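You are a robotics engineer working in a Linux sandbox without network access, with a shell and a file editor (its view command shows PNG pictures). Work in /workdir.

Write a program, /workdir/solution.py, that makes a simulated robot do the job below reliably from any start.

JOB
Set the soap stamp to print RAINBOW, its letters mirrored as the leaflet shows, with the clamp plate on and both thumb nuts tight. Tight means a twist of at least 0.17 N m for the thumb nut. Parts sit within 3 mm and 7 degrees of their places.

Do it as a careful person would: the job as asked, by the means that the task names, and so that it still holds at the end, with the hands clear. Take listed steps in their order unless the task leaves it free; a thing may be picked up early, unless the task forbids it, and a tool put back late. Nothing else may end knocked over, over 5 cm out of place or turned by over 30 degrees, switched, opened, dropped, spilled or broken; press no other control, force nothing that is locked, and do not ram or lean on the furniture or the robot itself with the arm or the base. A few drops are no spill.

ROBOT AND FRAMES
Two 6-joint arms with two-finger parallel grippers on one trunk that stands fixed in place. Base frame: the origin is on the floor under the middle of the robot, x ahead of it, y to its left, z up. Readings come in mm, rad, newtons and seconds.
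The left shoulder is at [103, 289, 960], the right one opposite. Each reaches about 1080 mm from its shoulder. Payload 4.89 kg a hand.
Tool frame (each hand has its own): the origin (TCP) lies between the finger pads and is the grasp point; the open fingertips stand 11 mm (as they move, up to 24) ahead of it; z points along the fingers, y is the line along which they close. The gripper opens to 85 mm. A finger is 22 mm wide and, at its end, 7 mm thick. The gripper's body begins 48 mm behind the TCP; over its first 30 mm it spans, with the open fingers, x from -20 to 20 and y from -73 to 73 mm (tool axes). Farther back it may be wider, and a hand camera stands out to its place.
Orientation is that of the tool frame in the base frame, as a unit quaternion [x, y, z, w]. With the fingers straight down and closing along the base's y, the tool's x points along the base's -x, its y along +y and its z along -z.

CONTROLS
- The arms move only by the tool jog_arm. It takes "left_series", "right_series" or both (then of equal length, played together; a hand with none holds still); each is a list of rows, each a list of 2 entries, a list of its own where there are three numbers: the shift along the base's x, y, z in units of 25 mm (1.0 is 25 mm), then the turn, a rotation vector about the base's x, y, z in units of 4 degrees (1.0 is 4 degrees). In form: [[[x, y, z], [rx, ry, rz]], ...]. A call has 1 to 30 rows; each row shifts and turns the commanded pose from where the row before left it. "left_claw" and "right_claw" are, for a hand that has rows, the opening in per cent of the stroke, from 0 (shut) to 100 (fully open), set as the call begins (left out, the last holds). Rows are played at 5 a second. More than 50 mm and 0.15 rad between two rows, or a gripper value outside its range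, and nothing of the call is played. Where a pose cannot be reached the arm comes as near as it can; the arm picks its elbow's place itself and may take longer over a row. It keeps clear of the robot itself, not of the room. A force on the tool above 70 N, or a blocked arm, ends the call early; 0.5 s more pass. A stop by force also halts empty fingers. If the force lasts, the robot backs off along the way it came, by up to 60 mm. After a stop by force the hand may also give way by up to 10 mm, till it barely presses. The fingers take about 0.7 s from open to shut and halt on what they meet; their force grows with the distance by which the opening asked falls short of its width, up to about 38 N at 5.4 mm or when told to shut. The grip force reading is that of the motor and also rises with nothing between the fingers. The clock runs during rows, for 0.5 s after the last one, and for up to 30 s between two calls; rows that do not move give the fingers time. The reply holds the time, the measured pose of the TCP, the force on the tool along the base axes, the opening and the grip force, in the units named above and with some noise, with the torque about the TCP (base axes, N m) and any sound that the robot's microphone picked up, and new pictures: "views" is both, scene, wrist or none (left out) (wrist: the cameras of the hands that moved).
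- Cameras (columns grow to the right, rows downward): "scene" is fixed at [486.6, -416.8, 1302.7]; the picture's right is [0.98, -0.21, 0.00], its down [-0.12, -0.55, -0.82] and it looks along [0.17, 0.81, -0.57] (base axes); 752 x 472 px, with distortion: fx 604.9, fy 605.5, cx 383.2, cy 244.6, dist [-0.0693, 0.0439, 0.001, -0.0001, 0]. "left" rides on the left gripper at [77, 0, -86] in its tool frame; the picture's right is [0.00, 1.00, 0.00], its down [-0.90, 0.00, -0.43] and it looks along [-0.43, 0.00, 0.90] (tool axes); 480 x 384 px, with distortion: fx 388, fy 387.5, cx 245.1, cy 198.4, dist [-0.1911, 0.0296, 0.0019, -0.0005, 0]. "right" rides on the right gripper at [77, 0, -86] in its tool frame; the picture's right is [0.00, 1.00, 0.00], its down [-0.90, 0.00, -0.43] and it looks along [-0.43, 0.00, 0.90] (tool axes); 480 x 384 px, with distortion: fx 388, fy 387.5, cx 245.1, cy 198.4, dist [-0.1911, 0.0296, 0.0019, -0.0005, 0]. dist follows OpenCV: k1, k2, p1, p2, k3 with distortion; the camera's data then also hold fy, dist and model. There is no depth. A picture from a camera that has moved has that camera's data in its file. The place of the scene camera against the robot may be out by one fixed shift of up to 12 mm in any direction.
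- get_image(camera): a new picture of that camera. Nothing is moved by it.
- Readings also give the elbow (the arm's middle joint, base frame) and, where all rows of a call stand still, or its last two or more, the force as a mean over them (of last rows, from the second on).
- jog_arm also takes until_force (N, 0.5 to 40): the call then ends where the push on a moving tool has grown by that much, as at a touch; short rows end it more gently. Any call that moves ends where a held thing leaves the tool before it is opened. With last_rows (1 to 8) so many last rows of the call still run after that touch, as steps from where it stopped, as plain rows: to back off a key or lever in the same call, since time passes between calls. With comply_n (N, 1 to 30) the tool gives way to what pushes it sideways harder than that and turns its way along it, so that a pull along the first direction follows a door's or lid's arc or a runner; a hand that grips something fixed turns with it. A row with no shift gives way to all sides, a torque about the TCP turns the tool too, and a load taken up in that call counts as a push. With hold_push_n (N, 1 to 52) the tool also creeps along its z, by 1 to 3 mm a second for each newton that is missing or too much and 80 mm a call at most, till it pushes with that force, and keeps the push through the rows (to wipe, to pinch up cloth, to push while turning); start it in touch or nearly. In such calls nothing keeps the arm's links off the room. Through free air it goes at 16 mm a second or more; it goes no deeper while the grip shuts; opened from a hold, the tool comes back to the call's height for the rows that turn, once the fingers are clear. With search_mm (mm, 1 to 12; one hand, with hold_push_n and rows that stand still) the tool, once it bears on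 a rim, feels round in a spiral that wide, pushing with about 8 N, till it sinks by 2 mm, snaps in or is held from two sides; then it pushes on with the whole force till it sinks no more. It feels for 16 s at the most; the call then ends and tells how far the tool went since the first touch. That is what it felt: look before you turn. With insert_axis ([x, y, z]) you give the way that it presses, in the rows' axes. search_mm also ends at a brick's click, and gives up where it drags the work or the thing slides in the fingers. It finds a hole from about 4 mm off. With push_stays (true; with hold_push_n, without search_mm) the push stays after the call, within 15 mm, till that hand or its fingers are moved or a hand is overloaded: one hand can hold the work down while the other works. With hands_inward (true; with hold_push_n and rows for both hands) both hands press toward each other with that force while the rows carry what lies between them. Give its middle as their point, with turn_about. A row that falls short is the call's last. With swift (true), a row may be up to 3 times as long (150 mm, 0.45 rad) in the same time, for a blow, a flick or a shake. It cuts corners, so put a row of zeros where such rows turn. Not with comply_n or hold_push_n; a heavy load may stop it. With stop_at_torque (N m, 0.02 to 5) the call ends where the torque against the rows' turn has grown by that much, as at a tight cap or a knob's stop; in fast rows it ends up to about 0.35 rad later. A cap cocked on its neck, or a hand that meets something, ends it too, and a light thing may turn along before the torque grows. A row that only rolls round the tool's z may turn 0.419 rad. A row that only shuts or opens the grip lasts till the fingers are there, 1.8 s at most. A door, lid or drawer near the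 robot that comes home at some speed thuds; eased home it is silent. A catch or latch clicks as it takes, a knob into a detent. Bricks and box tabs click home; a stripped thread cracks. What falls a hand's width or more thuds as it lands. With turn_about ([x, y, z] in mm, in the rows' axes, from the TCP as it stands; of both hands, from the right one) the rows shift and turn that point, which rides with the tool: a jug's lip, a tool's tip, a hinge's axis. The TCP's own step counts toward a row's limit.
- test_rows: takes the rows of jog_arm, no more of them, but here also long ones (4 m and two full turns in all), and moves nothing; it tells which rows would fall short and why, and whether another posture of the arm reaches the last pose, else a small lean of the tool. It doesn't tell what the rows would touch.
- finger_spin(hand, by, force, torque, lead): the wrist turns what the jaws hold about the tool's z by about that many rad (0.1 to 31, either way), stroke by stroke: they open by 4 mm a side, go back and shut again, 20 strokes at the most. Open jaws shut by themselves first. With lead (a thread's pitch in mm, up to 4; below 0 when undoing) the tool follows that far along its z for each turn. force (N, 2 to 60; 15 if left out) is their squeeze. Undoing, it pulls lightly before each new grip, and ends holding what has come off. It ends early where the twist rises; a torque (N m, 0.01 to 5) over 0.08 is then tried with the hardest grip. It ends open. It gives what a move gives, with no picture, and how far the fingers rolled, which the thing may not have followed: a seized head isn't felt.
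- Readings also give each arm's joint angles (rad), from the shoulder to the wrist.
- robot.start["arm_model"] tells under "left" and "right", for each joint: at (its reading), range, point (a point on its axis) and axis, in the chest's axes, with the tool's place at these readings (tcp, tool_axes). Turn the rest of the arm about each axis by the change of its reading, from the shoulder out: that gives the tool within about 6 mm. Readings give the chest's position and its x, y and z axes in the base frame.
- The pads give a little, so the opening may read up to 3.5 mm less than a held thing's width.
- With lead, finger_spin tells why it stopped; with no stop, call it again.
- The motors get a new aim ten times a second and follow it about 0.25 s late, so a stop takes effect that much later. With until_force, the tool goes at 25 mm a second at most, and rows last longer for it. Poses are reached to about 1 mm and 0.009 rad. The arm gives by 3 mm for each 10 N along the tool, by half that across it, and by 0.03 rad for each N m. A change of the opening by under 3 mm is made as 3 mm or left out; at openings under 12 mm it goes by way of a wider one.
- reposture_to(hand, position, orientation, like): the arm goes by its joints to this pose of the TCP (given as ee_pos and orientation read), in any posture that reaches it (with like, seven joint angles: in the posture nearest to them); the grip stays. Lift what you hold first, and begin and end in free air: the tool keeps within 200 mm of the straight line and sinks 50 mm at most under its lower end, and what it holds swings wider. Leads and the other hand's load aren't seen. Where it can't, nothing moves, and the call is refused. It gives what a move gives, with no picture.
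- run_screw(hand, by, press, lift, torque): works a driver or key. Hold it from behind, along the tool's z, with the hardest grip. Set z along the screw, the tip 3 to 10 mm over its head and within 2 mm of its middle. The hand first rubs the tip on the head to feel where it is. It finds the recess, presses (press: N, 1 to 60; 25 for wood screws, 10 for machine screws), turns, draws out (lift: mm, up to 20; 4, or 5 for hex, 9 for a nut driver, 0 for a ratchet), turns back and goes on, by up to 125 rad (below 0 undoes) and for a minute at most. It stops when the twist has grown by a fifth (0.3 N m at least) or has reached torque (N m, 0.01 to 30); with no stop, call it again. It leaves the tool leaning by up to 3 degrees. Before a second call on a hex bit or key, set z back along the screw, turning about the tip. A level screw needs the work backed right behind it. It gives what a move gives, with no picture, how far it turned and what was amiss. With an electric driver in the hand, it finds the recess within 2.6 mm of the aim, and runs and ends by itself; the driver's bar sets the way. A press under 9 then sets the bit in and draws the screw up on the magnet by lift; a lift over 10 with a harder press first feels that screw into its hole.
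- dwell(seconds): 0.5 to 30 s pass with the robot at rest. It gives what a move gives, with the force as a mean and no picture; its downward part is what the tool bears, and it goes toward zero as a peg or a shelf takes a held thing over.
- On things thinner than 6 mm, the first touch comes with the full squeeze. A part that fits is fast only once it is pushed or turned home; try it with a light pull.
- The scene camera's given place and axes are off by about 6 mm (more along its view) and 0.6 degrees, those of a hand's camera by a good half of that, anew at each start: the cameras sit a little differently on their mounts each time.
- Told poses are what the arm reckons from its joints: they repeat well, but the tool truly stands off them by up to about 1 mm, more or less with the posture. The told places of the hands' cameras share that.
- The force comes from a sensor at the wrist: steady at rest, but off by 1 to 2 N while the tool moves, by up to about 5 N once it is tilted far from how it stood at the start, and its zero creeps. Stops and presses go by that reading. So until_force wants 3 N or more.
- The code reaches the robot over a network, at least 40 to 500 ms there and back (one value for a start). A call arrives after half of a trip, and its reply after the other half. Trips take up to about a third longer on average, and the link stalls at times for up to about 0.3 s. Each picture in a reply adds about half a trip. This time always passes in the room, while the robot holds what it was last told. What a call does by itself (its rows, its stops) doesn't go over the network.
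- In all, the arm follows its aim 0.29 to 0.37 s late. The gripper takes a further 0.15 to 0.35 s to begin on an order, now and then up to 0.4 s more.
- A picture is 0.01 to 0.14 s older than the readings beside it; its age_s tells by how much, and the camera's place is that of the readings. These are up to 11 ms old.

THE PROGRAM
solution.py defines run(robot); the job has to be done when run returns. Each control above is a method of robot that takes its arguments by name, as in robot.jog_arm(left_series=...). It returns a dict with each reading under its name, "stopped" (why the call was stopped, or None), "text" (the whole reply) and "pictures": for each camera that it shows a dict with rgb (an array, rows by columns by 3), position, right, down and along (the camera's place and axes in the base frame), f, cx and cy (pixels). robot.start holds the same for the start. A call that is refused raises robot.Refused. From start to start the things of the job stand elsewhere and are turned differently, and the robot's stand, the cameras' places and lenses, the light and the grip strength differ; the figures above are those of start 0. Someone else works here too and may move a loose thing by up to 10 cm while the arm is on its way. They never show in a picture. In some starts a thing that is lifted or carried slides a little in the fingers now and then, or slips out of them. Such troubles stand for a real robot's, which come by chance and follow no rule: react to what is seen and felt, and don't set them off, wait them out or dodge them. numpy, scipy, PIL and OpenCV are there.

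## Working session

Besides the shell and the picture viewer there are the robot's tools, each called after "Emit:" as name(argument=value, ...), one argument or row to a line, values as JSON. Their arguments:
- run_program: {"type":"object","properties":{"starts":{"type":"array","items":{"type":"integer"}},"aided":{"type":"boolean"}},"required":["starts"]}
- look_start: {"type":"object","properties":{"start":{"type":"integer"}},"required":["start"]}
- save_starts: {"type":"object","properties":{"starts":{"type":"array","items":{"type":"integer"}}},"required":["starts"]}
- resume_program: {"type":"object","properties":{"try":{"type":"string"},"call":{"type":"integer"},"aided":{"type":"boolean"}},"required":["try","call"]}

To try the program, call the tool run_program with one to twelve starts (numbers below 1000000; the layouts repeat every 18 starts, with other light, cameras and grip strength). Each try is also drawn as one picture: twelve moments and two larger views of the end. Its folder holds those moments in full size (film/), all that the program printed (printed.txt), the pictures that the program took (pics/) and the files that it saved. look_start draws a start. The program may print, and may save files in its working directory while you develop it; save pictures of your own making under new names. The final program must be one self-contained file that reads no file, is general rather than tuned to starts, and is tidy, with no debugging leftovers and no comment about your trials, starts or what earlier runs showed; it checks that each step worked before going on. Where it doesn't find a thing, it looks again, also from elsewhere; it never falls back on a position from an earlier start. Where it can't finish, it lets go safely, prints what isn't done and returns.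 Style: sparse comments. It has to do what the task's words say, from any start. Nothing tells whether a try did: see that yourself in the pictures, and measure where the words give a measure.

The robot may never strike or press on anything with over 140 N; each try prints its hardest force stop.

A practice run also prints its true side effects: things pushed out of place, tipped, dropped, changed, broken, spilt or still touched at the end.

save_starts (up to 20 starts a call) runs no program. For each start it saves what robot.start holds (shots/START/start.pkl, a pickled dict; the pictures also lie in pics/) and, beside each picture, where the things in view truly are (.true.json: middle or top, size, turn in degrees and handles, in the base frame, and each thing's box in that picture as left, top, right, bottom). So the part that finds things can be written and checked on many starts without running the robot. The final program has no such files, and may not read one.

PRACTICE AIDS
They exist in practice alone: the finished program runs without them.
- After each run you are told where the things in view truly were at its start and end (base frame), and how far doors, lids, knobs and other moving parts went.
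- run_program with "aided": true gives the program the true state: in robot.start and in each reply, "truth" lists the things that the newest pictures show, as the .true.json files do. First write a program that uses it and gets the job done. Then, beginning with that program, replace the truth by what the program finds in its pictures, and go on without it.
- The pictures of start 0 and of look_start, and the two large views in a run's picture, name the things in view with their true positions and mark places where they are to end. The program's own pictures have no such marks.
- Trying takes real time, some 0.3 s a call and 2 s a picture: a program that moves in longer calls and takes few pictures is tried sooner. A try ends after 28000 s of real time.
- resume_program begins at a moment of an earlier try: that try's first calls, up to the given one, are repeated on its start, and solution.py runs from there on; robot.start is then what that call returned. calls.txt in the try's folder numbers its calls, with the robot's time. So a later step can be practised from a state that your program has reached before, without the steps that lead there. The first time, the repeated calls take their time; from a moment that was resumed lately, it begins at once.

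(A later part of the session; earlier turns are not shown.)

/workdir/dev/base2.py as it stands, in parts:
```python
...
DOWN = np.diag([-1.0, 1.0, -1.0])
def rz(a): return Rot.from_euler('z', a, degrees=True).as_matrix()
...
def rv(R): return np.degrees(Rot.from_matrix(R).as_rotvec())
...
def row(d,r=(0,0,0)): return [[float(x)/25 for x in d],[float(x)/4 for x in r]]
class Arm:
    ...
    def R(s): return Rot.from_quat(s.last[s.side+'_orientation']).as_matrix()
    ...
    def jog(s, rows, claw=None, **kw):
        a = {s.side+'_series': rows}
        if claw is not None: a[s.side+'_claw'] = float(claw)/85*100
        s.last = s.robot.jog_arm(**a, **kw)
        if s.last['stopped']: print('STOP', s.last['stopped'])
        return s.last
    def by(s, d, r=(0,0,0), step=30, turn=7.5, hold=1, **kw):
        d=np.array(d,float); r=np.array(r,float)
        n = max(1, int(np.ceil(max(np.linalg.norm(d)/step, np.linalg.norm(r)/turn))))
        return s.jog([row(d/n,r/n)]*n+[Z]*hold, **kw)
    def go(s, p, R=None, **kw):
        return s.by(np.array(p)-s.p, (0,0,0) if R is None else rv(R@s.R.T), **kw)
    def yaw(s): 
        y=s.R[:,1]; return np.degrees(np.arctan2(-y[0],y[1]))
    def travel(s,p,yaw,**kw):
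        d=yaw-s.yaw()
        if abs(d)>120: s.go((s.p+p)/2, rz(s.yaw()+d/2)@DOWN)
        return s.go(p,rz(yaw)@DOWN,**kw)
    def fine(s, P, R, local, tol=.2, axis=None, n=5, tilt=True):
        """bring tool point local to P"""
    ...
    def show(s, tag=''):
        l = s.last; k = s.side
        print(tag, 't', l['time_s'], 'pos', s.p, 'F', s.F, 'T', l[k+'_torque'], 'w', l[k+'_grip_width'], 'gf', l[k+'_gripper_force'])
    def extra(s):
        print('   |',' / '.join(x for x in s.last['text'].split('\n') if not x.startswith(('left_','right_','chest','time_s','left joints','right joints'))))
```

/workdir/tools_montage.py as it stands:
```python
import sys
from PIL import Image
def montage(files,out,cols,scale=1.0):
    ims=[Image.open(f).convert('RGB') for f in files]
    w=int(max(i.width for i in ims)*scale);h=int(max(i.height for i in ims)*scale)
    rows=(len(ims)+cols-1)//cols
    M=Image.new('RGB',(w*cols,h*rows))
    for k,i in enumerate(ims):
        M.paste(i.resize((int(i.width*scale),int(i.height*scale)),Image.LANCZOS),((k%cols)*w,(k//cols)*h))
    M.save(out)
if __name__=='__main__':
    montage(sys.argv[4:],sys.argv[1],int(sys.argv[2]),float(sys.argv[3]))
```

```bash
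cd /workdir; grep -v '|' runs/006_start0/printed.txt | sed -e 's/STOP stopped in/STOP/' -e 's/the commanded pose.*//' -e 's/(left hand): the force on the tool//' | head -62; python3 tools_montage.py view/a.png 4 1 $(ls runs/006_start0/pics/*left.png | sed -n '2,17p')
```

```text
above t 7.8 pos [599.9 369.9 770. ] F [-0.2  0.3  0.5] T [-0.05, -0.03, 0.01] w 17.8 gf 0.0
STOP row 8  changed by as much as was asked; 
touch t 9.9 pos [599.8 370.  763.8] F [-0.1  0.6  0.4] T [-0.07, -0.02, 0.01] w 17.8 gf 0.1
rest t 11.4 pos [599.8 370.  763.8] F [-0.26  0.32  0.46] T [-0.06, -0.03, 0.02] w 17.8 gf 0.1
up t 12.8 pos [599.8 369.8 765.1] F [-0.4   0.16  0.3 ] T [0.03, -0.08, 0.01] w 17.8 gf 0.0
up t 14.3 pos [599.9 370.2 766. ] F [-0.2   0.47 -0.1 ] T [-0.07, -0.03, 0.01] w 17.8 gf 0.2
up t 15.8 pos [599.8 370.1 767. ] F [-0.3   0.47 -0.12] T [-0.04, -0.06, 0.0] w 17.8 gf 0.0
W grip t 25.3 pos [530.8 442.9 778.5] F [0.21 0.41 0.77] T [0.0, -0.02, 0.01] w 17.8 gf 38.3
lift t 27.0 pos [531.4 443.1 833.5] F [-0.1  0.7 -0.3] T [-0.1, -0.02, 0.0] w 17.8 gf 38.1
  fine 0 err [-0.06 -0.14 -0.51] [-0.17  0.15 -0.08]
rim t 36.6 pos [613.4 218.9 800.5] F [-0.1   0.45  0.73] T [-0.05, -0.02, 0.0] w 17.8 gf 37.8
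STOP row 7  changed by as much as was asked; 
down t 38.6 pos [613.7 218.8 796.5] F [-0.2  0.3  0.3] T [-0.05, 0.01, 0.0] w 17.8 gf 38.1
  foot in holder [-42.49   0.36  18.01]
rest t 40.1 pos [613.7 218.8 796.5] F [-0.14  0.38  0.19] T [-0.03, -0.01, 0.0] w 17.8 gf 38.2
up t 41.5 pos [613.8 218.7 798.3] F [ 0.02  0.43 -0.09] T [-0.04, 0.0, 0.0] w 17.8 gf 36.9
slide t 43.0 pos [613.  220.1 798.5] F [0.02 0.28 0.3 ] T [-0.03, -0.02, 0.01] w 17.8 gf 38.4
    [ 0.13 -0.15 20.01]
slide t 44.4 pos [613.  220.1 798.5] F [0.07 0.26 0.31] T [-0.06, 0.01, 0.0] w 17.8 gf 38.6
    [ 0.13 -0.15 20.01]
slide t 45.9 pos [613.2 221.1 798.3] F [0.38 0.08 0.05] T [-0.03, 0.04, 0.01] w 17.8 gf 37.8
    [-0.84  0.18 19.81]
open t 47.5 pos [613.2 221.1 798.4] F [0.33 0.08 0.14] T [-0.01, 0.02, 0.0] w 27.6 gf 0.0
O grip t 59.6 pos [733.1 287.8 777.8] F [0.13 0.64 0.96] T [-0.11, 0.04, 0.01] w 17.8 gf 37.9
lift t 61.2 pos [733.  287.7 832.8] F [ 0.3  0.5 -0.2] T [-0.06, 0.05, 0.0] w 17.8 gf 37.4
STOP row 4  passed its limit at 75 N (the readings are from after the stop); 
STOP row 3  passed its limit at 74 N (the readings are from after the stop); 
  fine 4 err [ -4.25   2.02 -14.34] [-0.55  0.94  0.16]
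rim t 73.4 pos [619.8 195.  813.6] F [  9.59 -10.72  60.84] T [0.66, 0.26, -0.12] w 17.8 gf 37.8
STOP row 3  changed by as much as was asked; 
down t 74.7 pos [621.  195.1 814.1] F [-0.9 -2.3  6.3] T [-0.01, 0.07, 0.05] w 17.8 gf 37.6
  foot in holder [-21.04   4.72  36.35]
rest t 76.1 pos [621.1 195.  814.1] F [-0.82 -1.88  6.53] T [-0.01, 0.16, 0.06] w 17.8 gf 38.0
up t 77.6 pos [621.  195.  814.2] F [ 0.15 -0.68  3.12] T [-0.04, 0.06, 0.03] w 17.8 gf 37.8
slide t 79.0 pos [621.  195.5 814.4] F [-0.09 -2.1   3.56] T [-0.08, 0.04, 0.04] w 17.8 gf 37.9
    [ 3.67  4.83 36.64]
slide t 80.5 pos [620.7 196.4 815.1] F [ 0.32 -3.04  5.03] T [-0.02, 0.01, 0.04] w 17.8 gf 37.5
    [ 2.74  4.66 37.34]
slide t 82.0 pos [620.3 197.6 815.8] F [ 0.43 -3.94  6.76] T [-0.03, 0.05, 0.04] w 17.8 gf 37.3
    [ 1.49  4.43 38.04]
open t 84.5 pos [620.3 197.4 815.8] F [ 0.22 -0.11  1.11] T [-0.08, 0.04, 0.0] w 28.0 gf 0.0
B grip t 93.5 pos [722.2 335.7 777.9] F [0.01 0.54 0.95] T [-0.12, -0.01, 0.01] w 17.8 gf 37.8
lift t 95.1 pos [722.1 335.8 833.1] F [-0.1  0.1 -0.1] T [-0.01, -0.02, -0.01] w 17.8 gf 37.8
  fine 4 err [-0.6  -0.42 -0.69] [ 0.09 -0.08  0.16]
rim t 107.8 pos [619.1 181.7 800.1] F [ 1.41 -0.12 37.67] T [0.22, -0.02, -0.01] w 17.8 gf 37.6
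STOP row 2  changed by as much as was asked; 
down t 108.9 pos [619.4 181.7 800.6] F [-0.7  0.6  4.8] T [-0.02, 0.03, 0.01] w 17.8 gf 37.9
  foot in holder [-8.94  0.57 22.71]
rest t 110.4 pos [619.6 181.7 800.6] F [-0.63  0.51  4.24] T [-0.01, -0.02, 0.01] w 17.8 gf 37.8
up t 111.8 pos [619.6 181.5 800.8] F [-0.1   0.4   1.59] T [-0.06, -0.02, -0.01] w 17.8 gf 37.9
slide t 113.3 pos [619.7 182.4 800.9] F [-0.04  0.47  1.19] T [-0.06, -0.02, 0.0] w 17.8 gf 37.6
    [ 0.37  1.01 23.  ]
slide t 114.8 pos [619.1 183.7 800.9] F [-0.04  0.42  0.84] T [-0.06, -0.03, 0.01] w 17.8 gf 38.1
    [-1.01  0.6  23.  ]
open t 116.4 pos [619.1 183.6 800.9] F [0.   0.43 0.77] T [-0.04, -0.01, 0.0] w 27.6 gf 0.1
N grip t 129.4 pos [799.5 351.2 778.4] F [-0.15  0.51  3.12] T [-0.11, -0.02, 0.0] w 17.8 gf 37.8
lift t 131.0 pos [799.1 351.1 833.3] F [0.5 0.3 0.4] T [-0.04, 0.06, -0.01] w 17.8 gf 37.9
  fine 4 err [0.12 1.21 0.54] [0.47 0.2  0.16]
rim t 147.6 pos [620.2 167.  799.5] F [  2.94 -14.68  41.12] T [0.08, 0.01, 0.01] w 17.8 gf 38.1
STOP row 4  changed by as much as was asked; 
down t 148.9 pos [620.6 167.2 800.5] F [-0.1 -1.9  5.1] T [-0.1, 0.04, 0.02] w 17.8 gf 37.5
  foot in holder [ 6.67  0.02 22.06]
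```

View /workdir/view/a.png

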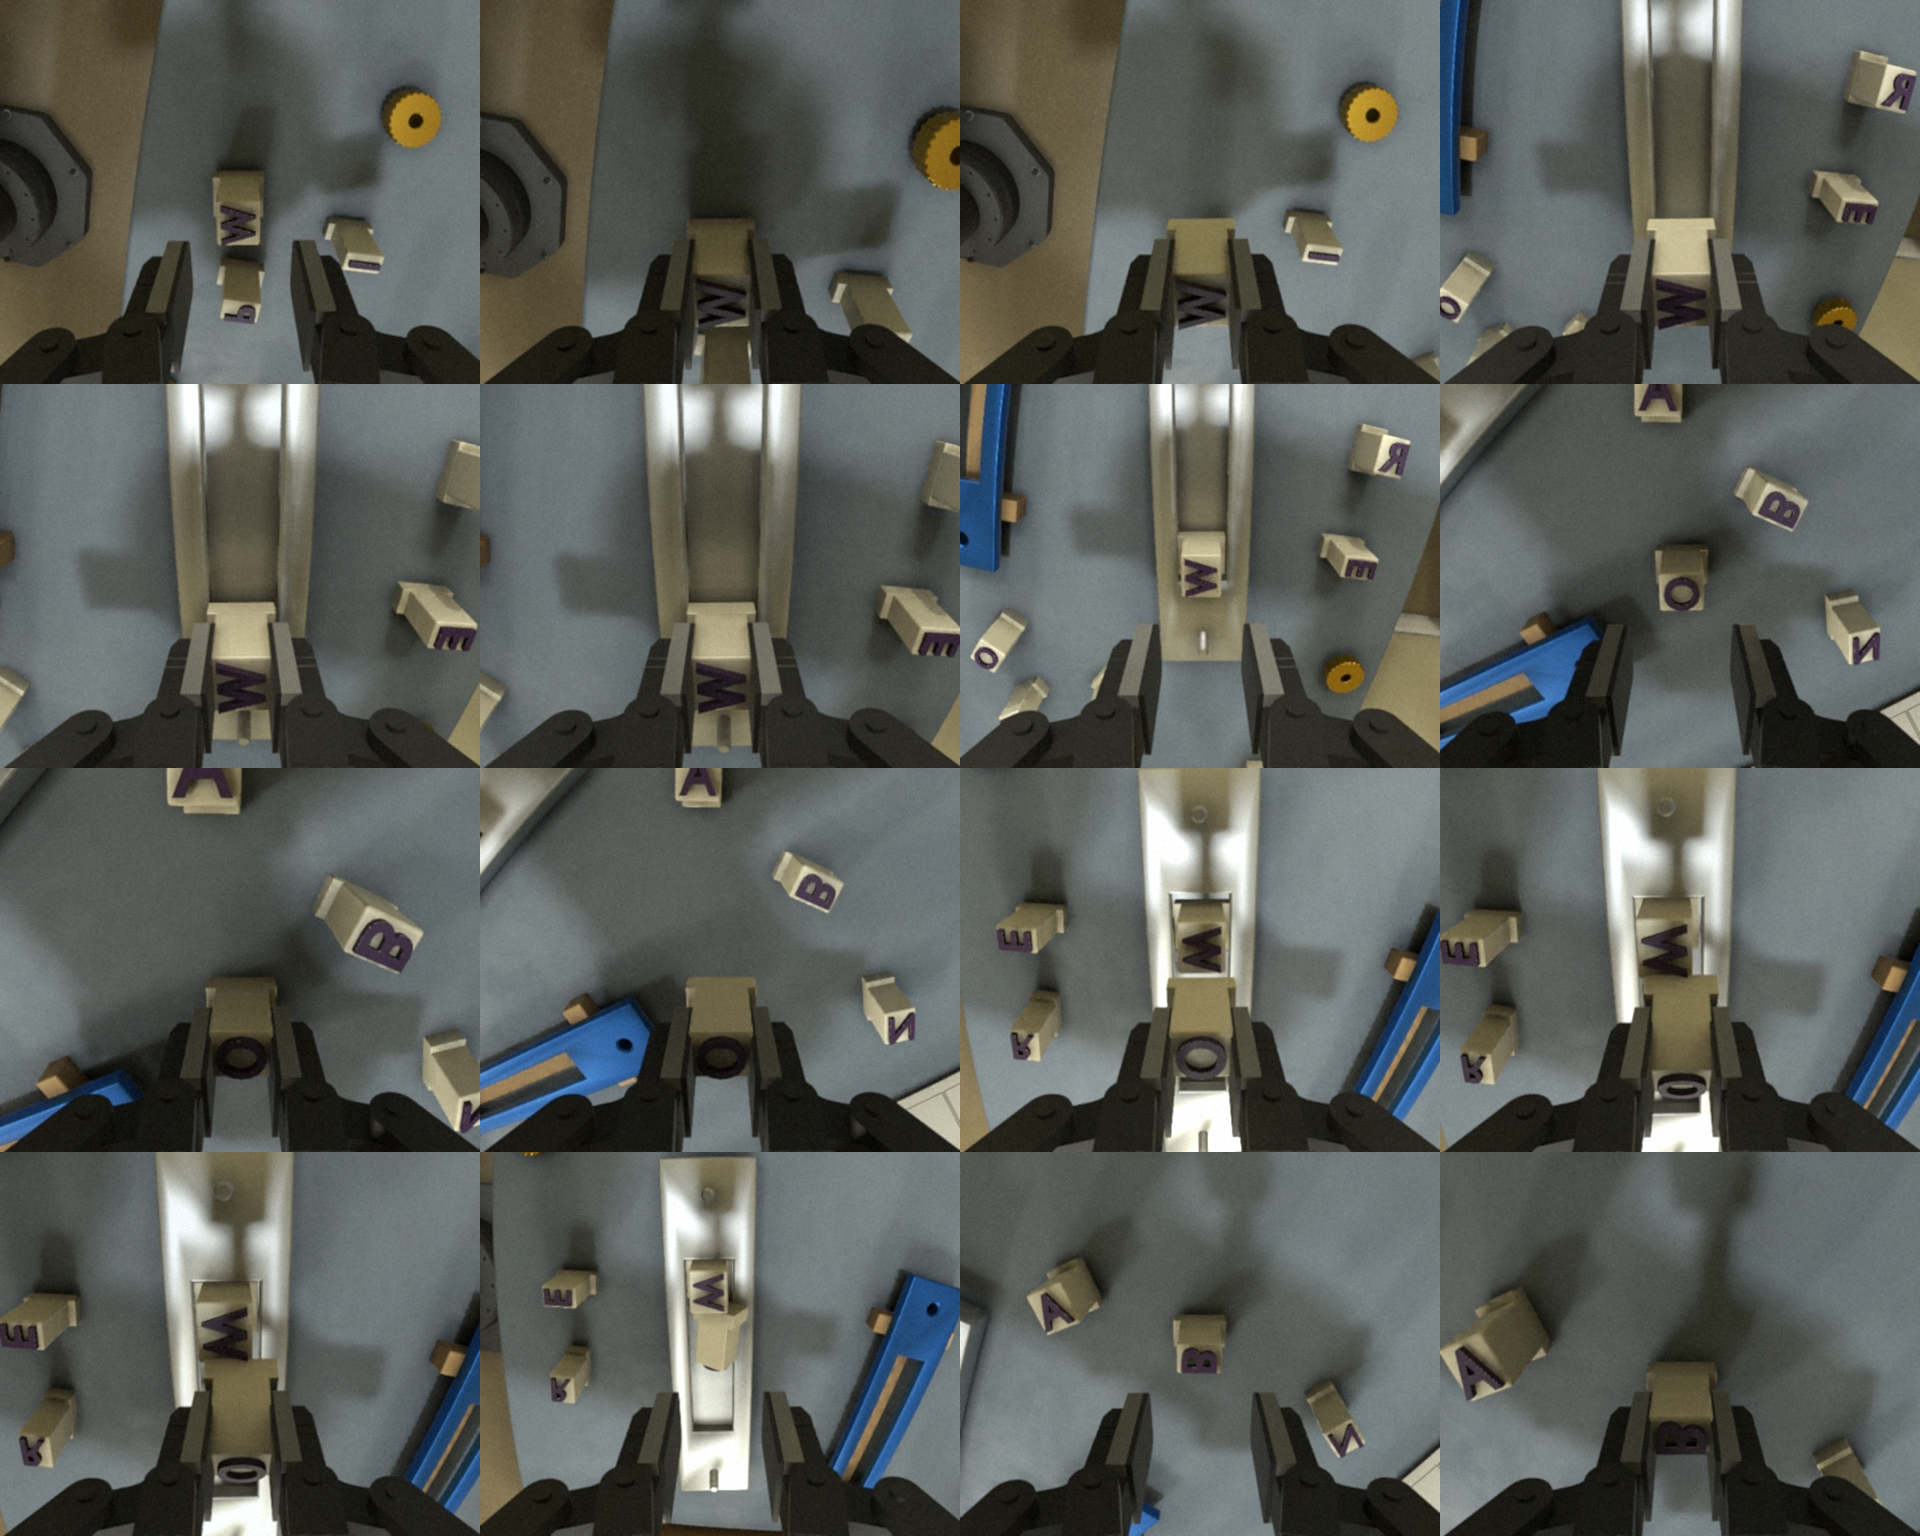

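```bash
cd /workdir; cat > dev/e5.py <<'E'
OB=dict(W=(531.66,441.52,103.53),O=(729.26,289.93,-31.72),B=(718.9,340.29,-53.67),N=(798.22,346.37,70.26),I=(590.89,434.07,-87.18),A=(659.72,324.1,57.1),R=(536.25,152.61,179.49))
WID=dict(W=21,O=16.9,B=13.4,N=15,I=9.4,A=16.1,R=14.3)
H=np.array([619.15,178.41,740.0]); HA=-81.97; RH=rz(HA)
def wrap(a): return (a+180)%360-180
def run(robot):
    L = Arm(robot, 'left'); Rr = Arm(robot, 'right')
    Rr.go([330,-250,1100])
    x=-54.5
    for k in 'WOBNIAR':
        ox,oy,a=OB[k]; w=WID[k]; o=np.array([ox,oy,740.0]); Rb=rz(a)
        off=max(0,11+1.5-w/2)
        flip=0 if abs(wrap(a))<=90 else 180
        ya=wrap(a+flip); g=o+Rb@[off,0,14+23.8]
        L.travel(g+[0,0,50],ya,claw=34)
        L.go(g+[0,0,28],rz(ya)@DOWN); L.go(g,rz(ya)@DOWN,step=10)
        L.jog([Z],claw=0); L.jog([Z]*3)
        loc=L.R.T@(o-L.p); loc[1]=0
        def sh(t): print(k,t,'foot',RH.T@(L.p+L.R@loc-H)-[x+w/2,0,0],'F',RH.T@L.F,'STOP' if L.last['stopped'] else '')
        L.by([0,0,55],step=15)
        yp=wrap(HA+flip); Rp=rz(yp)@DOWN
        T=H+RH@[x+w/2,0,0]; gap=3 if k!='R' else 1.2
        L.travel(T+RH@[gap,0,55]-Rp@loc,yp,views='wrist')
        L.go(T+RH@[gap,0,25]-Rp@loc,Rp,step=3,until_force=5); sh('low')
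        if L.last['stopped']: return
        L.fine(T+RH@[gap,0,22],Rp,loc,axis=RH[:,1],tol=.15)
        L.jog([Z]*6,hold_push_n=3); sh('push'); L.extra()
        for dy in (1,-2,3,-4):
            if (L.p+L.R@loc-H)[2]<16: break
            L.jog([row(RH@[0,dy*.7,0])]+[Z]*4,hold_push_n=3); sh('wiggle')
        L.by([0,0,0],hold=3); sh('rest')
        L.by([0,0,2],hold=3); sh('up')
        if k=='W':
            for dy in (1,1,-1,-1,-1,-1,1,1):
                L.by([dy,0,0],hold=3); sh('side')
        for j in range(6 if k!='R' else 0):
            L.by([0,1,0],hold=3); sh('slide')
            if (RH.T@L.F)[0]>1.2: break
        L.jog([Z]*3,claw=28); sh('open')
        L.by([0,0,60],step=15,views='wrist')
        x+=w
E
sed -i "s/        if s.last\['stopped'\]: print('STOP', s.last\['stopped'\])/        if s.last['stopped'] and 'as was asked' not in s.last['stopped']: print('STOP', s.last['stopped'])/" dev/base2.py
cat dev/base2.py dev/e5.py > solution.py
```

```text
(no output)
```

Emit:
run_program(
  starts=[0],
)

```text
start 0: the program ran to its end; ended at 277 s after 158 calls; force stops 0; side effects: none; picture: runs/007_start0/film.png
truly, at the start (base frame, mm): stamp holder middle [619.0, 178.0, 758.0], turned -82.0 degrees; w letter block middle [531.0, 442.0, 758.0], turned 104.0 degrees; o letter block middle [729.0, 290.0, 758.0], turned -32.0 degrees; b letter block middle [719.0, 341.0, 758.0], turned -55.0 degrees; n letter block middle [798.0, 347.0, 758.0], turned 70.0 degrees; i letter block middle [591.0, 434.0, 758.0], turned -86.0 degrees; a letter block middle [660.0, 324.0, 758.0], turned 57.0 degrees; r letter block middle [536.0, 153.0, 758.0], turned 180.0 degrees; clamp plate middle [735.0, 136.0, 758.0], turned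 -95.0 degrees; thumb nut middle [511.0, 291.0, 747.0], turned -178.0 degrees; thumb nut middle [599.0, 498.0, 747.0], turned 111.0 degrees; p letter block middle [543.0, 396.0, 758.0], turned -87.0 degrees; lid middle [767.0, -100.0, 845.0], turned -20.0 degrees; lid middle [818.0, -62.0, 845.0], turned -40.0 degrees; e letter block middle [536.0, 208.0, 758.0], turned -88.0 degrees; purple dye bottle middle [767.0, -100.0, 805.0], turned -20.0 degrees
truly, at the end (base frame, mm): stamp holder middle [619.0, 179.0, 758.0], turned -82.0 degrees; w letter block middle [613.0, 222.0, 770.0], turned -82.0 degrees; o letter block middle [615.0, 203.0, 770.0], turned -82.0 degrees; b letter block middle [617.0, 188.0, 770.0], turned -82.0 degrees; n letter block middle [619.0, 174.0, 770.0], turned -82.0 degrees; i letter block middle [622.0, 162.0, 770.0], turned -82.0 degrees; a letter block middle [624.0, 149.0, 770.0], turned -82.0 degrees; r letter block middle [626.0, 132.0, 770.0], turned -82.0 degrees; clamp plate middle [735.0, 136.0, 758.0], turned -95.0 degrees; thumb nut middle [511.0, 291.0, 747.0], turned -178.0 degrees; thumb nut middle [599.0, 498.0, 747.0], turned 111.0 degrees; plate rest middle [735.0, 136.0, 747.0], turned -95.0 degrees; e letter block middle [536.0, 208.0, 758.0], turned -88.0 degrees; lid middle [767.0, -100.0, 845.0], turned -20.0 degrees; lid middle [818.0, -62.0, 845.0], turned -40.0 degrees; purple dye bottle middle [767.0, -100.0, 805.0], turned -20.0 degrees
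rr [-0.06 -0.27 -0.3 ] [-0.13 -0.5   0.  ]
N push foot [ 2.84  0.08 20.2 ] F [-0.33 -0.13  1.09] 
   | 
N wiggle foot [ 3.27  1.03 18.6 ] F [-0.66 -0.27  1.83] 
N wiggle foot [ 2.64 -0.6  16.3 ] F [-0.65 -0.25  0.95] 
N wiggle foot [ 2.68  0.3  15.7 ] F [-0.21 -4.3   1.75] 
N rest foot [ 2.68  0.3  15.6 ] F [-0.23 -4.33  1.44] 
N up foot [ 2.69  0.3  16.19] F [ 0.17 -3.86  0.08] 
N slide foot [ 2.38  0.34 16.5 ] F [ 0.37 -4.18  0.  ] 
N slide foot [ 1.24  0.45 16.8 ] F [ 1.02 -4.99  0.03] 
N slide foot [ 0.31  0.28 16.5 ] F [ 1.15 -4.85  1.07] 
N slide foot [-0.2   0.25 16.4 ] F [ 1.94 -4.65  1.53] 
N open foot [ 0.01  0.23 16.38] F [-0.28 -0.16  1.11] 
I low foot [ 2.54  0.3  24.8 ] F [-0.23 -0.17  0.7 ] 
  fine 4 err [ 0.05 -0.31  0.2 ] [-0.27  0.39  0.  ]
I push foot [ 2.8   0.08 18.9 ] F [-0.51  0.17  0.93] 
   | 
I wiggle foot [ 2.49  0.73 18.1 ] F [-0.33 -1.06  2.33] 
I wiggle foot [ 1.98 -0.72 16.7 ] F [-0.31  0.09  0.81] 
I wiggle foot [ 2.81  0.42 13.69] F [-0.47 -3.31  1.57] 
I rest foot [ 2.81  0.42 13.59] F [-1.02 -3.37  1.46] 
I up foot [ 2.86  0.19 15.43] F [-0.34 -3.26 -0.15] 
I slide foot [ 2.61  0.18 15.42] F [ 0.78 -4.07  1.05] 
I slide foot [ 1.45  0.54 15.12] F [ 1.11 -4.56  0.68] 
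I slide foot [ 0.78  0.39 15.61] F [ 2.03 -3.67 -0.06] 
I open foot [ 0.88  0.37 15.61] F [-0.18  0.36  0.87] 
A low foot [ 2.89 -0.09 25.09] F [-0.44  0.47  1.2 ] 
  fine 1 err [ 0.1  -0.1   0.11] [-0.09  0.08  0.16]
A push foot [ 2.86 -0.29 18.89] F [-0.33  0.23  0.85] 
   | 
A wiggle foot [ 3.21  0.78 18.19] F [-0.38 -0.63  2.7 ] 
A wiggle foot [ 3.87 -1.04 15.69] F [-0.4   0.4   0.65] 
A rest foot [ 3.88 -0.93 15.79] F [-0.41  0.46  0.91] 
A up foot [ 3.85 -1.14 17.79] F [-0.55 -0.02  0.64] 
A slide foot [ 3.14 -0.43 17.89] F [-0.51  0.07  0.55] 
A slide foot [ 2.01  0.14 17.69] F [-0.39  0.22  1.19] 
A slide foot [ 0.66 -0.89 17.49] F [-0.31  0.17  0.99] 
A slide foot [ 0.52 -0.31 17.96] F [ 2.34 -0.54  0.69] 
A open foot [-0.34  0.01 17.86] F [0.5  0.14 0.73] 
R low foot [ 1.42 -0.13 24.13] F [-0.47  0.27  1.  ] 
  fine 1 err [ 0.04  0.53 -0.03] [-0.06 -0.25  0.16]
R push foot [ 1.6  -0.2  20.13] F [-0.07  0.04  1.05] 
   | 
R wiggle foot [ 1.94  0.76 18.23] F [-0.28  0.1   1.68] 
R wiggle foot [ 1.59 -0.3  16.03] F [-0.33  0.17  1.2 ] 
R wiggle foot [ 1.61  0.25 14.24] F [-0.63 -2.25  1.8 ] 
R rest foot [ 1.66  0.19 14.03] F [-0.8  -2.69  1.95] 
R up foot [ 1.81  0.22 15.64] F [-0.86 -2.29  0.09] 
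R open foot [ 2.19  1.5  16.52] F [-0.71 -0.91  0.69]
```

```bash
cd /workdir; head -60 runs/007_start0/printed.txt
```

```text
W low foot [ 2.97  0.3  24.69] F [-0.3   0.04  0.3 ] 
  fine 4 err [-0.12 -0.43  0.59] [-0.39 -0.27  0.  ]
W push foot [ 2.56 -0.02 17.31] F [-0.31  0.18  0.48] 
   | 
W wiggle foot [ 2.47  0.09 12.81] F [-0.45  0.03  0.5 ] 
W rest foot [ 2.47  0.09 12.91] F [-0.49  0.29  0.55] 
W up foot [ 2.4   0.31 14.81] F [-0.11  0.14  0.67] 
W side foot [ 2.62  0.37 14.61] F [-0.65 -2.35  0.98] 
W side foot [ 2.85  0.43 14.42] F [-0.61 -5.74  1.72] 
W side foot [ 3.07  0.35 14.22] F [-0.99 -3.34  0.9 ] 
W side foot [ 3.26  0.24 14.21] F [-0.46 -1.12  0.16] 
W side foot [ 2.8  -0.46 14.21] F [-0.33 -0.19  0.13] 
W side foot [ 2.53 -0.92 14.31] F [0.27 1.33 0.14] 
W side foot [ 2.53 -0.92 14.31] F [-0.05  0.51  0.27] 
W side foot [ 3.07  0.01 14.31] F [-0.27  0.06  0.37] 
W slide foot [ 2.08  0.15 14.31] F [-0.38 -0.14  0.47] 
W slide foot [ 1.14  0.23 14.11] F [ 0.12 -1.41  0.24] 
W slide foot [ 0.23  0.26 14.21] F [ 0.45 -1.91  0.05] 
W slide foot [-0.31  0.28 15.21] F [ 1.81 -3.53  0.71] 
W open foot [-0.26  0.23 15.2 ] F [ 0.1  -0.26  0.45] 
O low foot [ 3.59  0.43 24.99] F [-0.48  0.17  0.7 ] 
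  fine 2 err [0.02 0.33 0.01] [ 0.22 -0.8  -0.16]
O push foot [ 2.88 -1.01 17.39] F [-0.12  0.11  0.59] 
   | 
O wiggle foot [ 2.39  0.47 15.69] F [-0.27 -0.49  0.87] 
O rest foot [ 2.39  0.47 15.69] F [-0.36 -0.87  0.81] 
O up foot [ 2.44  0.16 17.39] F [-0.28 -0.3   0.38] 
O slide foot [ 2.44  0.16 17.39] F [-0.23 -0.11  0.36] 
O slide foot [ 0.87  0.48 16.89] F [ 0.16 -1.15  0.12] 
O slide foot [ 0.51  0.38 16.89] F [ 1.87 -1.58  0.52] 
O open foot [-0.15  0.68 17.49] F [ 0.24 -0.49  0.66] 
B low foot [ 3.25  0.04 23.92] F [-0.98  0.24  1.  ] 
  fine 2 err [0.12 0.04 0.08] [-0.01  0.16  0.  ]
B push foot [ 3.05  0.07 17.62] F [-0.21  0.31  0.66] 
   | 
B wiggle foot [ 3.28  0.23 15.62] F [-0.69 -0.87  1.21] 
B rest foot [ 3.28  0.23 15.52] F [-0.6  -0.31  1.  ] 
B up foot [ 3.09  0.37 17.52] F [-0.07 -0.22  0.73] 
B slide foot [ 2.37  0.63 17.31] F [-0.5  -2.6   0.84] 
B slide foot [ 1.55  0.2  17.3 ] F [ 0.26 -2.13  0.97] 
B slide foot [ 1.21  0.19 17.59] F [ 0.88 -4.37  0.93] 
B slide foot [ 0.11  0.25 17.57] F [ 2.25 -2.7   0.58] 
B open foot [-0.67  1.53 17.58] F [ 0.2  -0.83  0.69] 
N low foot [ 3.16  0.26 25.18] F [-0.64 -0.21  0.9 ] 
  fine 1 err [-0.06 -0.27 -0.3 ] [-0.13 -0.5   0.  ]
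N push foot [ 2.84  0.08 20.2 ] F [-0.33 -0.13  1.09] 
   | 
N wiggle foot [ 3.27  1.03 18.6 ] F [-0.66 -0.27  1.83] 
N wiggle foot [ 2.64 -0.6  16.3 ] F [-0.65 -0.25  0.95] 
N wiggle foot [ 2.68  0.3  15.7 ] F [-0.21 -4.3   1.75] 
N rest foot [ 2.68  0.3  15.6 ] F [-0.23 -4.33  1.44] 
N up foot [ 2.69  0.3  16.19] F [ 0.17 -3.86  0.08] 
N slide foot [ 2.38  0.34 16.5 ] F [ 0.37 -4.18  0.  ] 
N slide foot [ 1.24  0.45 16.8 ] F [ 1.02 -4.99  0.03] 
N slide foot [ 0.31  0.28 16.5 ] F [ 1.15 -4.85  1.07] 
N slide foot [-0.2   0.25 16.4 ] F [ 1.94 -4.65  1.53] 
N open foot [ 0.01  0.23 16.38] F [-0.28 -0.16  1.11] 
I low foot [ 2.54  0.3  24.8 ] F [-0.23 -0.17  0.7 ] 
  fine 4 err [ 0.05 -0.31  0.2 ] [-0.27  0.39  0.  ]
I push foot [ 2.8   0.08 18.9 ] F [-0.51  0.17  0.93] 
```

```bash
cd /workdir; cat > dev/e6.py <<'E'
HA=-81.97; RH=rz(HA); H=np.array([619.15,178.41,740.0])+RH@[-.2,-.15,0]
def run(robot):
    L = Arm(robot, 'left')
    o=np.array([735.64,136.17,754.]); a=-95.17
    g=o+[0,0,1.5+22]
    L.travel(g+[0,0,60],a,claw=56,views='wrist')
    L.go(g+[0,0,15],rz(a)@DOWN); L.fine(g+[0,0,10],rz(a)@DOWN,np.zeros(3),tol=.6,tilt=False); L.by([0,0,-10],step=5)
    L.jog([Z],claw=0); L.jog([Z]*3,views='wrist'); L.show('grip')
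    loc=L.R.T@(o-L.p); loc[1]=0
    def sh(t): print(t,'pt',RH.T@(L.p+L.R@loc-H),'rot',rv(L.R@(RH@DOWN).T),'F',RH.T@L.F,'T',RH.T@L.last['left_torque'],'STOP' if L.last['stopped'] else '')
    L.by([0,0,60],step=15,hold=3,views='wrist'); sh('lift')
    Rp=RH@DOWN
    L.travel(H+[0,0,62]-Rp@loc,HA,views='wrist')
    L.go(H+[0,0,52]-Rp@loc,Rp,step=3,until_force=5); sh('low')
    L.fine(H+[0,0,50],Rp,loc,tol=.3,tilt=False)
    L.by([0,0,0],hold=3,views='wrist'); sh('over')
    L.by([0,0,-30],step=1.5,until_force=5,views='wrist'); sh('down'); L.extra()
    for dy in (1,-2,3,-4):
        if (L.p+L.R@loc-H)[2]<22: break
        L.by(RH@[0,dy*.7,0]); L.by([0,0,-30],step=1.5,until_force=5,views='wrist'); sh('down')
    L.by([0,0,-3],step=1,until_force=5); sh('down')
    L.jog([Z]*3,claw=56); sh('open'); L.extra()
    L.by([0,0,70],step=15,views='wrist')
    o=np.array([511.2,290.6,740.]); g=o+[0,0,4+23.4]
    L.travel(g+[0,0,50],0,claw=40,views='wrist')
    L.go(g+[0,0,15],DOWN); L.go(g,DOWN,step=5)
    L.jog([Z],claw=0); L.jog([Z]*3,views='wrist'); L.show('grip')
    loc=L.R.T@(o-L.p); loc[1]=0
    L.by([0,0,70],step=15,hold=3,views='wrist')
    S=H+RH@[-88,0,0]
    L.travel(S+[0,0,55]-DOWN@loc,0,views='wrist')
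    L.go(S+[0,0,42]-DOWN@loc,DOWN,step=3,until_force=5); sh('low')
    L.fine(S+[0,0,40],DOWN,loc,tol=.3)
    L.by([0,0,-12],step=1,until_force=5,views='wrist'); sh('down'); L.extra()
    for k in range(4):
        L.last=robot.finger_spin(hand='left',by=25,force=15,torque=.22,lead=1.0); sh('spin'); L.show(); L.extra()
        if k==0: robot.get_image(camera='left')
        if 'twist' in L.last['text'] or 'tight' in L.last['text']: break
    L.by([0,0,60],step=15,views='wrist')
E
cat dev/base2.py dev/e6.py > solution.py
```

```text
(no output)
```

Emit:
resume_program(
  try="007_start0",
  call=158,
)

```text
start 0: the program ran to its end; ended at 497 s after 31 calls; force stops 0; side effects: none; picture: runs/008_start0/film.png
truly, at the start (base frame, mm): stamp holder middle [619.0, 178.0, 758.0], turned -82.0 degrees; w letter block middle [531.0, 442.0, 758.0], turned 104.0 degrees; o letter block middle [729.0, 290.0, 758.0], turned -32.0 degrees; b letter block middle [719.0, 341.0, 758.0], turned -55.0 degrees; n letter block middle [798.0, 347.0, 758.0], turned 70.0 degrees; i letter block middle [591.0, 434.0, 758.0], turned -86.0 degrees; a letter block middle [660.0, 324.0, 758.0], turned 57.0 degrees; r letter block middle [536.0, 153.0, 758.0], turned 180.0 degrees; clamp plate middle [735.0, 136.0, 758.0], turned -95.0 degrees; thumb nut middle [511.0, 291.0, 747.0], turned -178.0 degrees; thumb nut middle [599.0, 498.0, 747.0], turned 111.0 degrees; p letter block middle [543.0, 396.0, 758.0], turned -87.0 degrees; lid middle [767.0, -100.0, 845.0], turned -20.0 degrees; lid middle [818.0, -62.0, 845.0], turned -40.0 degrees; e letter block middle [536.0, 208.0, 758.0], turned -88.0 degrees; purple dye bottle middle [767.0, -100.0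, 805.0], turned -20.0 degrees
truly, at the end (base frame, mm): stamp holder middle [618.0, 179.0, 758.0], turned -81.0 degrees; w letter block middle [612.0, 223.0, 770.0], turned -81.0 degrees; o letter block middle [615.0, 204.0, 770.0], turned -81.0 degrees; b letter block middle [617.0, 189.0, 770.0], turned -81.0 degrees; n letter block middle [619.0, 174.0, 770.0], turned -81.0 degrees; i letter block middle [621.0, 162.0, 770.0], turned -81.0 degrees; a letter block middle [623.0, 149.0, 770.0], turned -81.0 degrees; r letter block middle [625.0, 132.0, 770.0], turned -81.0 degrees; clamp plate middle [619.0, 179.0, 764.0], turned -82.0 degrees; thumb nut middle [605.0, 266.0, 775.0], turned 161.0 degrees; thumb nut middle [599.0, 498.0, 747.0], turned 111.0 degrees; e letter block middle [536.0, 208.0, 758.0], turned -88.0 degrees; p letter block middle [543.0, 396.0, 758.0], turned -87.0 degrees; plate rest middle [735.0, 136.0, 747.0], turned -95.0 degrees; leaflet middle [974.0, 255.0, 873.0], turned -91.0 degrees; lid middle [818.0, -62.0, 845.0], turned -40.0 degrees
  fine 1 err [-0.16 -0.53  0.  ] [ 0.39 -0.26 -0.23]
grip t 291.2 pos [735.8 136.7 777.6] F [-0.14  0.22  1.47] T [0.0, 0.0, 0.0] w 39.9 gf 37.4
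lift pt [ 58.08 109.45  73.8 ] rot [ -0.42   0.21 -12.97] F [-0.63  0.08 -0.44] T [-0.04 -0.08 -0.01] 
low pt [-0.01  0.04 52.19] rot [0.4  0.11 0.32] F [-0.17  0.23  0.6 ] T [-0.02 -0.03  0.02] 
  fine 1 err [-0.22  0.03  0.  ] [ 0.17 -0.15  0.16]
over pt [ 0.06  0.21 50.1 ] rot [-0.17  0.15 -0.16] F [-0.    0.25  0.47] T [-0.06  0.04  0.01] 
down pt [ 0.33  0.44 20.6 ] rot [-0.26  0.23 -0.16] F [-0.48  0.17  0.4 ] T [-0.07 -0.2   0.02] 
   | 
down pt [ 0.29  0.45 20.2 ] rot [-0.42  0.21 -0.16] F [-0.4   0.06  2.  ] T [-0.03 -0.24  0.04] STOP
open pt [ 0.29  0.45 20.1 ] rot [-0.42  0.21 -0.16] F [-0.14  0.15  1.4 ] T [-0.03 -0.03  0.01] 
   | 
grip t 318.5 pos [511.  290.7 767.1] F [0.26 0.45 1.4 ] T [-0.11, -0.01, 0.0] w 24.8 gf 37.5
low pt [-87.96   0.54  42.5 ] rot [ 0.12 -0.43 81.86] F [-0.44  0.47  1.4 ] T [-0.07 -0.06  0.  ] 
  fine 1 err [-0.1  -0.08  0.  ] [-0.23 -0.92  0.11]
down pt [-87.69  -0.45  33.6 ] rot [ 0.75  0.67 81.85] F [0.04 0.3  1.5 ] T [-0.03 -0.07 -0.01] STOP
   | stopped in row 8 (left hand): the force on the tool changed by as much as was asked; the commanded pose now lies on the row's line, as far along as the tool got
spin pt [-88.06  -1.43  31.6 ] rot [  0.07   0.26 -68.71] F [-0.14 -0.02  1.08] T [0.03 0.01 0.01] 
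 t 393.4 pos [605.7 265.7 798.7] F [-0.04  0.14  1.08] T [0.01, -0.03, 0.01] w 37.4 gf 0.1
   | fingers rolled: 18.326 / strokes: 7
spin pt [-87.89  -1.81  29.7 ] rot [  0.46  -0.4  -68.59] F [-0.44 -0.42  1.42] T [ 0.09 -0.08  0.01] 
 t 457.6 pos [605.  265.5 796.8] F [-0.48  0.38  1.42] T [-0.07, -0.1, 0.01] w 37.4 gf 0.1
   | fingers rolled: 15.708 / strokes: 6
spin pt [-88.19  -0.48  29.61] rot [-0.06 -0.45 86.1 ] F [-0.68  0.25  1.25] T [-0.06 -0.08  0.01] STOP
 t 494.9 pos [605.6 265.7 796.7] F [0.15 0.71 1.25] T [-0.09, 0.05, 0.01] w 37.1 gf 0.0
   | fingers rolled: 4.224 / strokes: 4 / stopped: the twist at the wrist rose to the torque asked for
```

```bash
cd /workdir; ls runs/008_start0/pics/*png; python3 tools_montage.py view/a.png 4 1 $(ls runs/008_start0/pics/*left.png | tail -15)
```

```text
runs/008_start0/pics/192_left.png
runs/008_start0/pics/195_left.png
runs/008_start0/pics/200_left.png
runs/008_start0/pics/201_left.png
runs/008_start0/pics/202_left.png
runs/008_start0/pics/206_left.png
runs/008_start0/pics/207_left.png
runs/008_start0/pics/210_left.png
runs/008_start0/pics/211_left.png
runs/008_start0/pics/216_left.png
runs/008_start0/pics/217_left.png
runs/008_start0/pics/218_left.png
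runs/008_start0/pics/221_left.png
runs/008_start0/pics/224_left.png
runs/008_start0/pics/229_left.png
```

View /workdir/view/a.png

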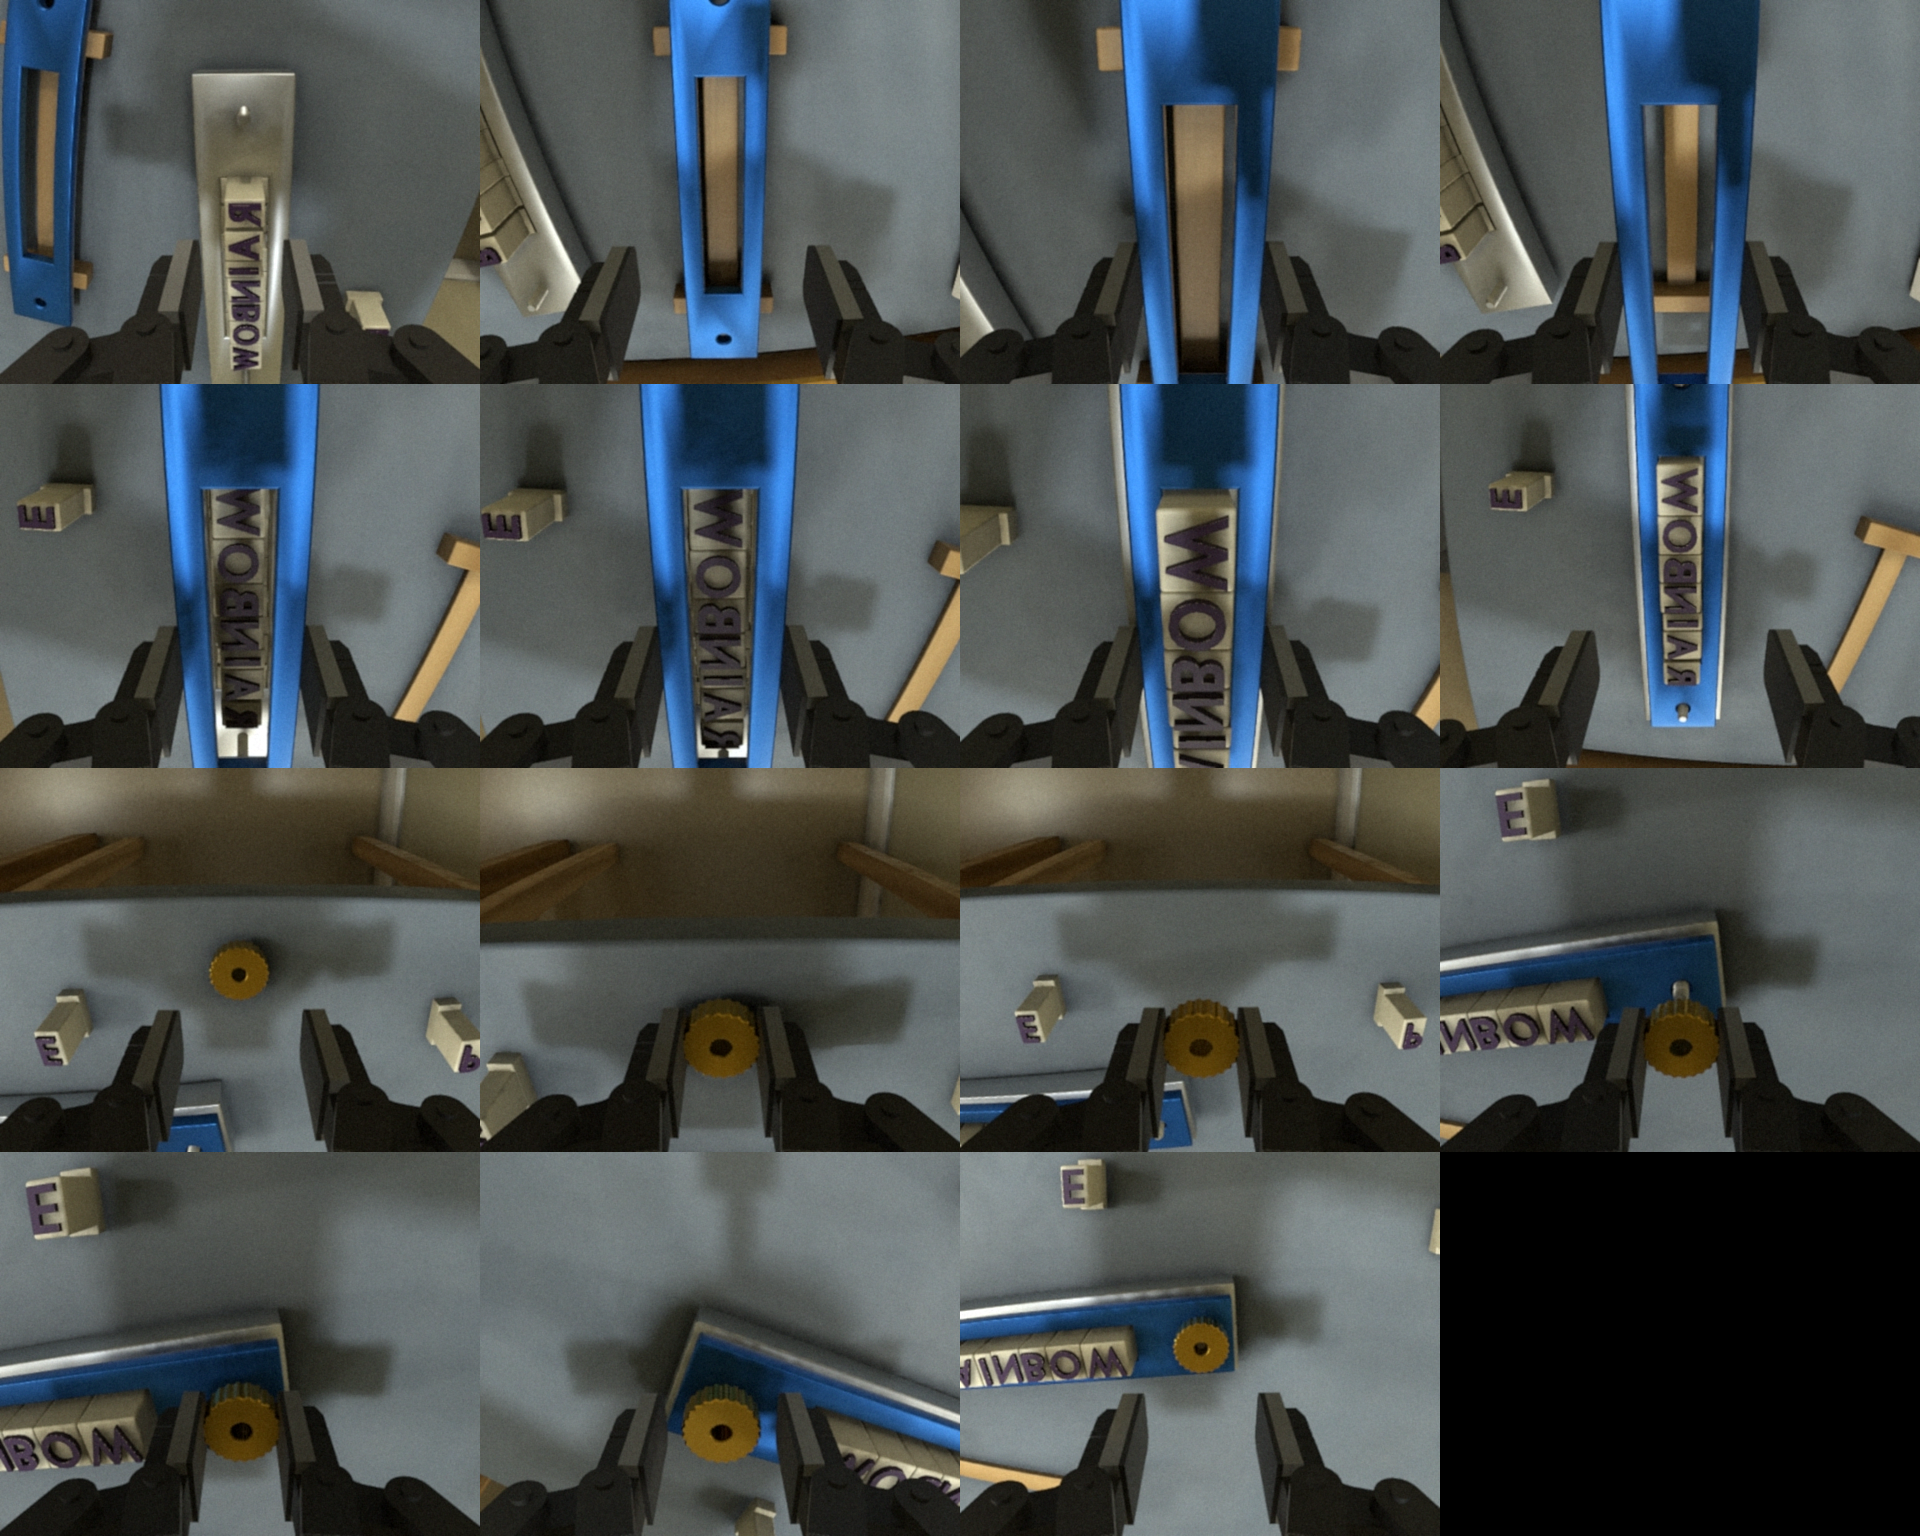

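```bash
cd /workdir
tail -3 runs/008_start0/calls.txt; cat > dev/e7.py <<'E'
def run(robot):
    L = Arm(robot, 'left')
    L.travel(np.array([605.6,265.7,830]),0,claw=38)
    L.go([605.6,265.9,795.],DOWN,step=5)
    L.jog([Z],claw=0); L.jog([Z]*3); L.show('grip')
    for k in range(26):
        r=L.by([0,0,0],[0,0,-2],hold=3,views='wrist' if k%8==0 else 'none'); print(round(L.yaw(),1), r['left_torque'], L.F, [x for x in r['text'].split('\n') if 'sound' in x or 'crack' in x])
        if abs(r['left_torque'][2])>.6: break
    L.jog([Z]*3,claw=38)
    L.by([0,0,60],step=15,views='wrist')
E
cat dev/base2.py dev/e7.py > solution.py
```

```text
187 457.6 s finger_spin
188 494.9 s finger_spin
189 496.6 s jog_arm
```

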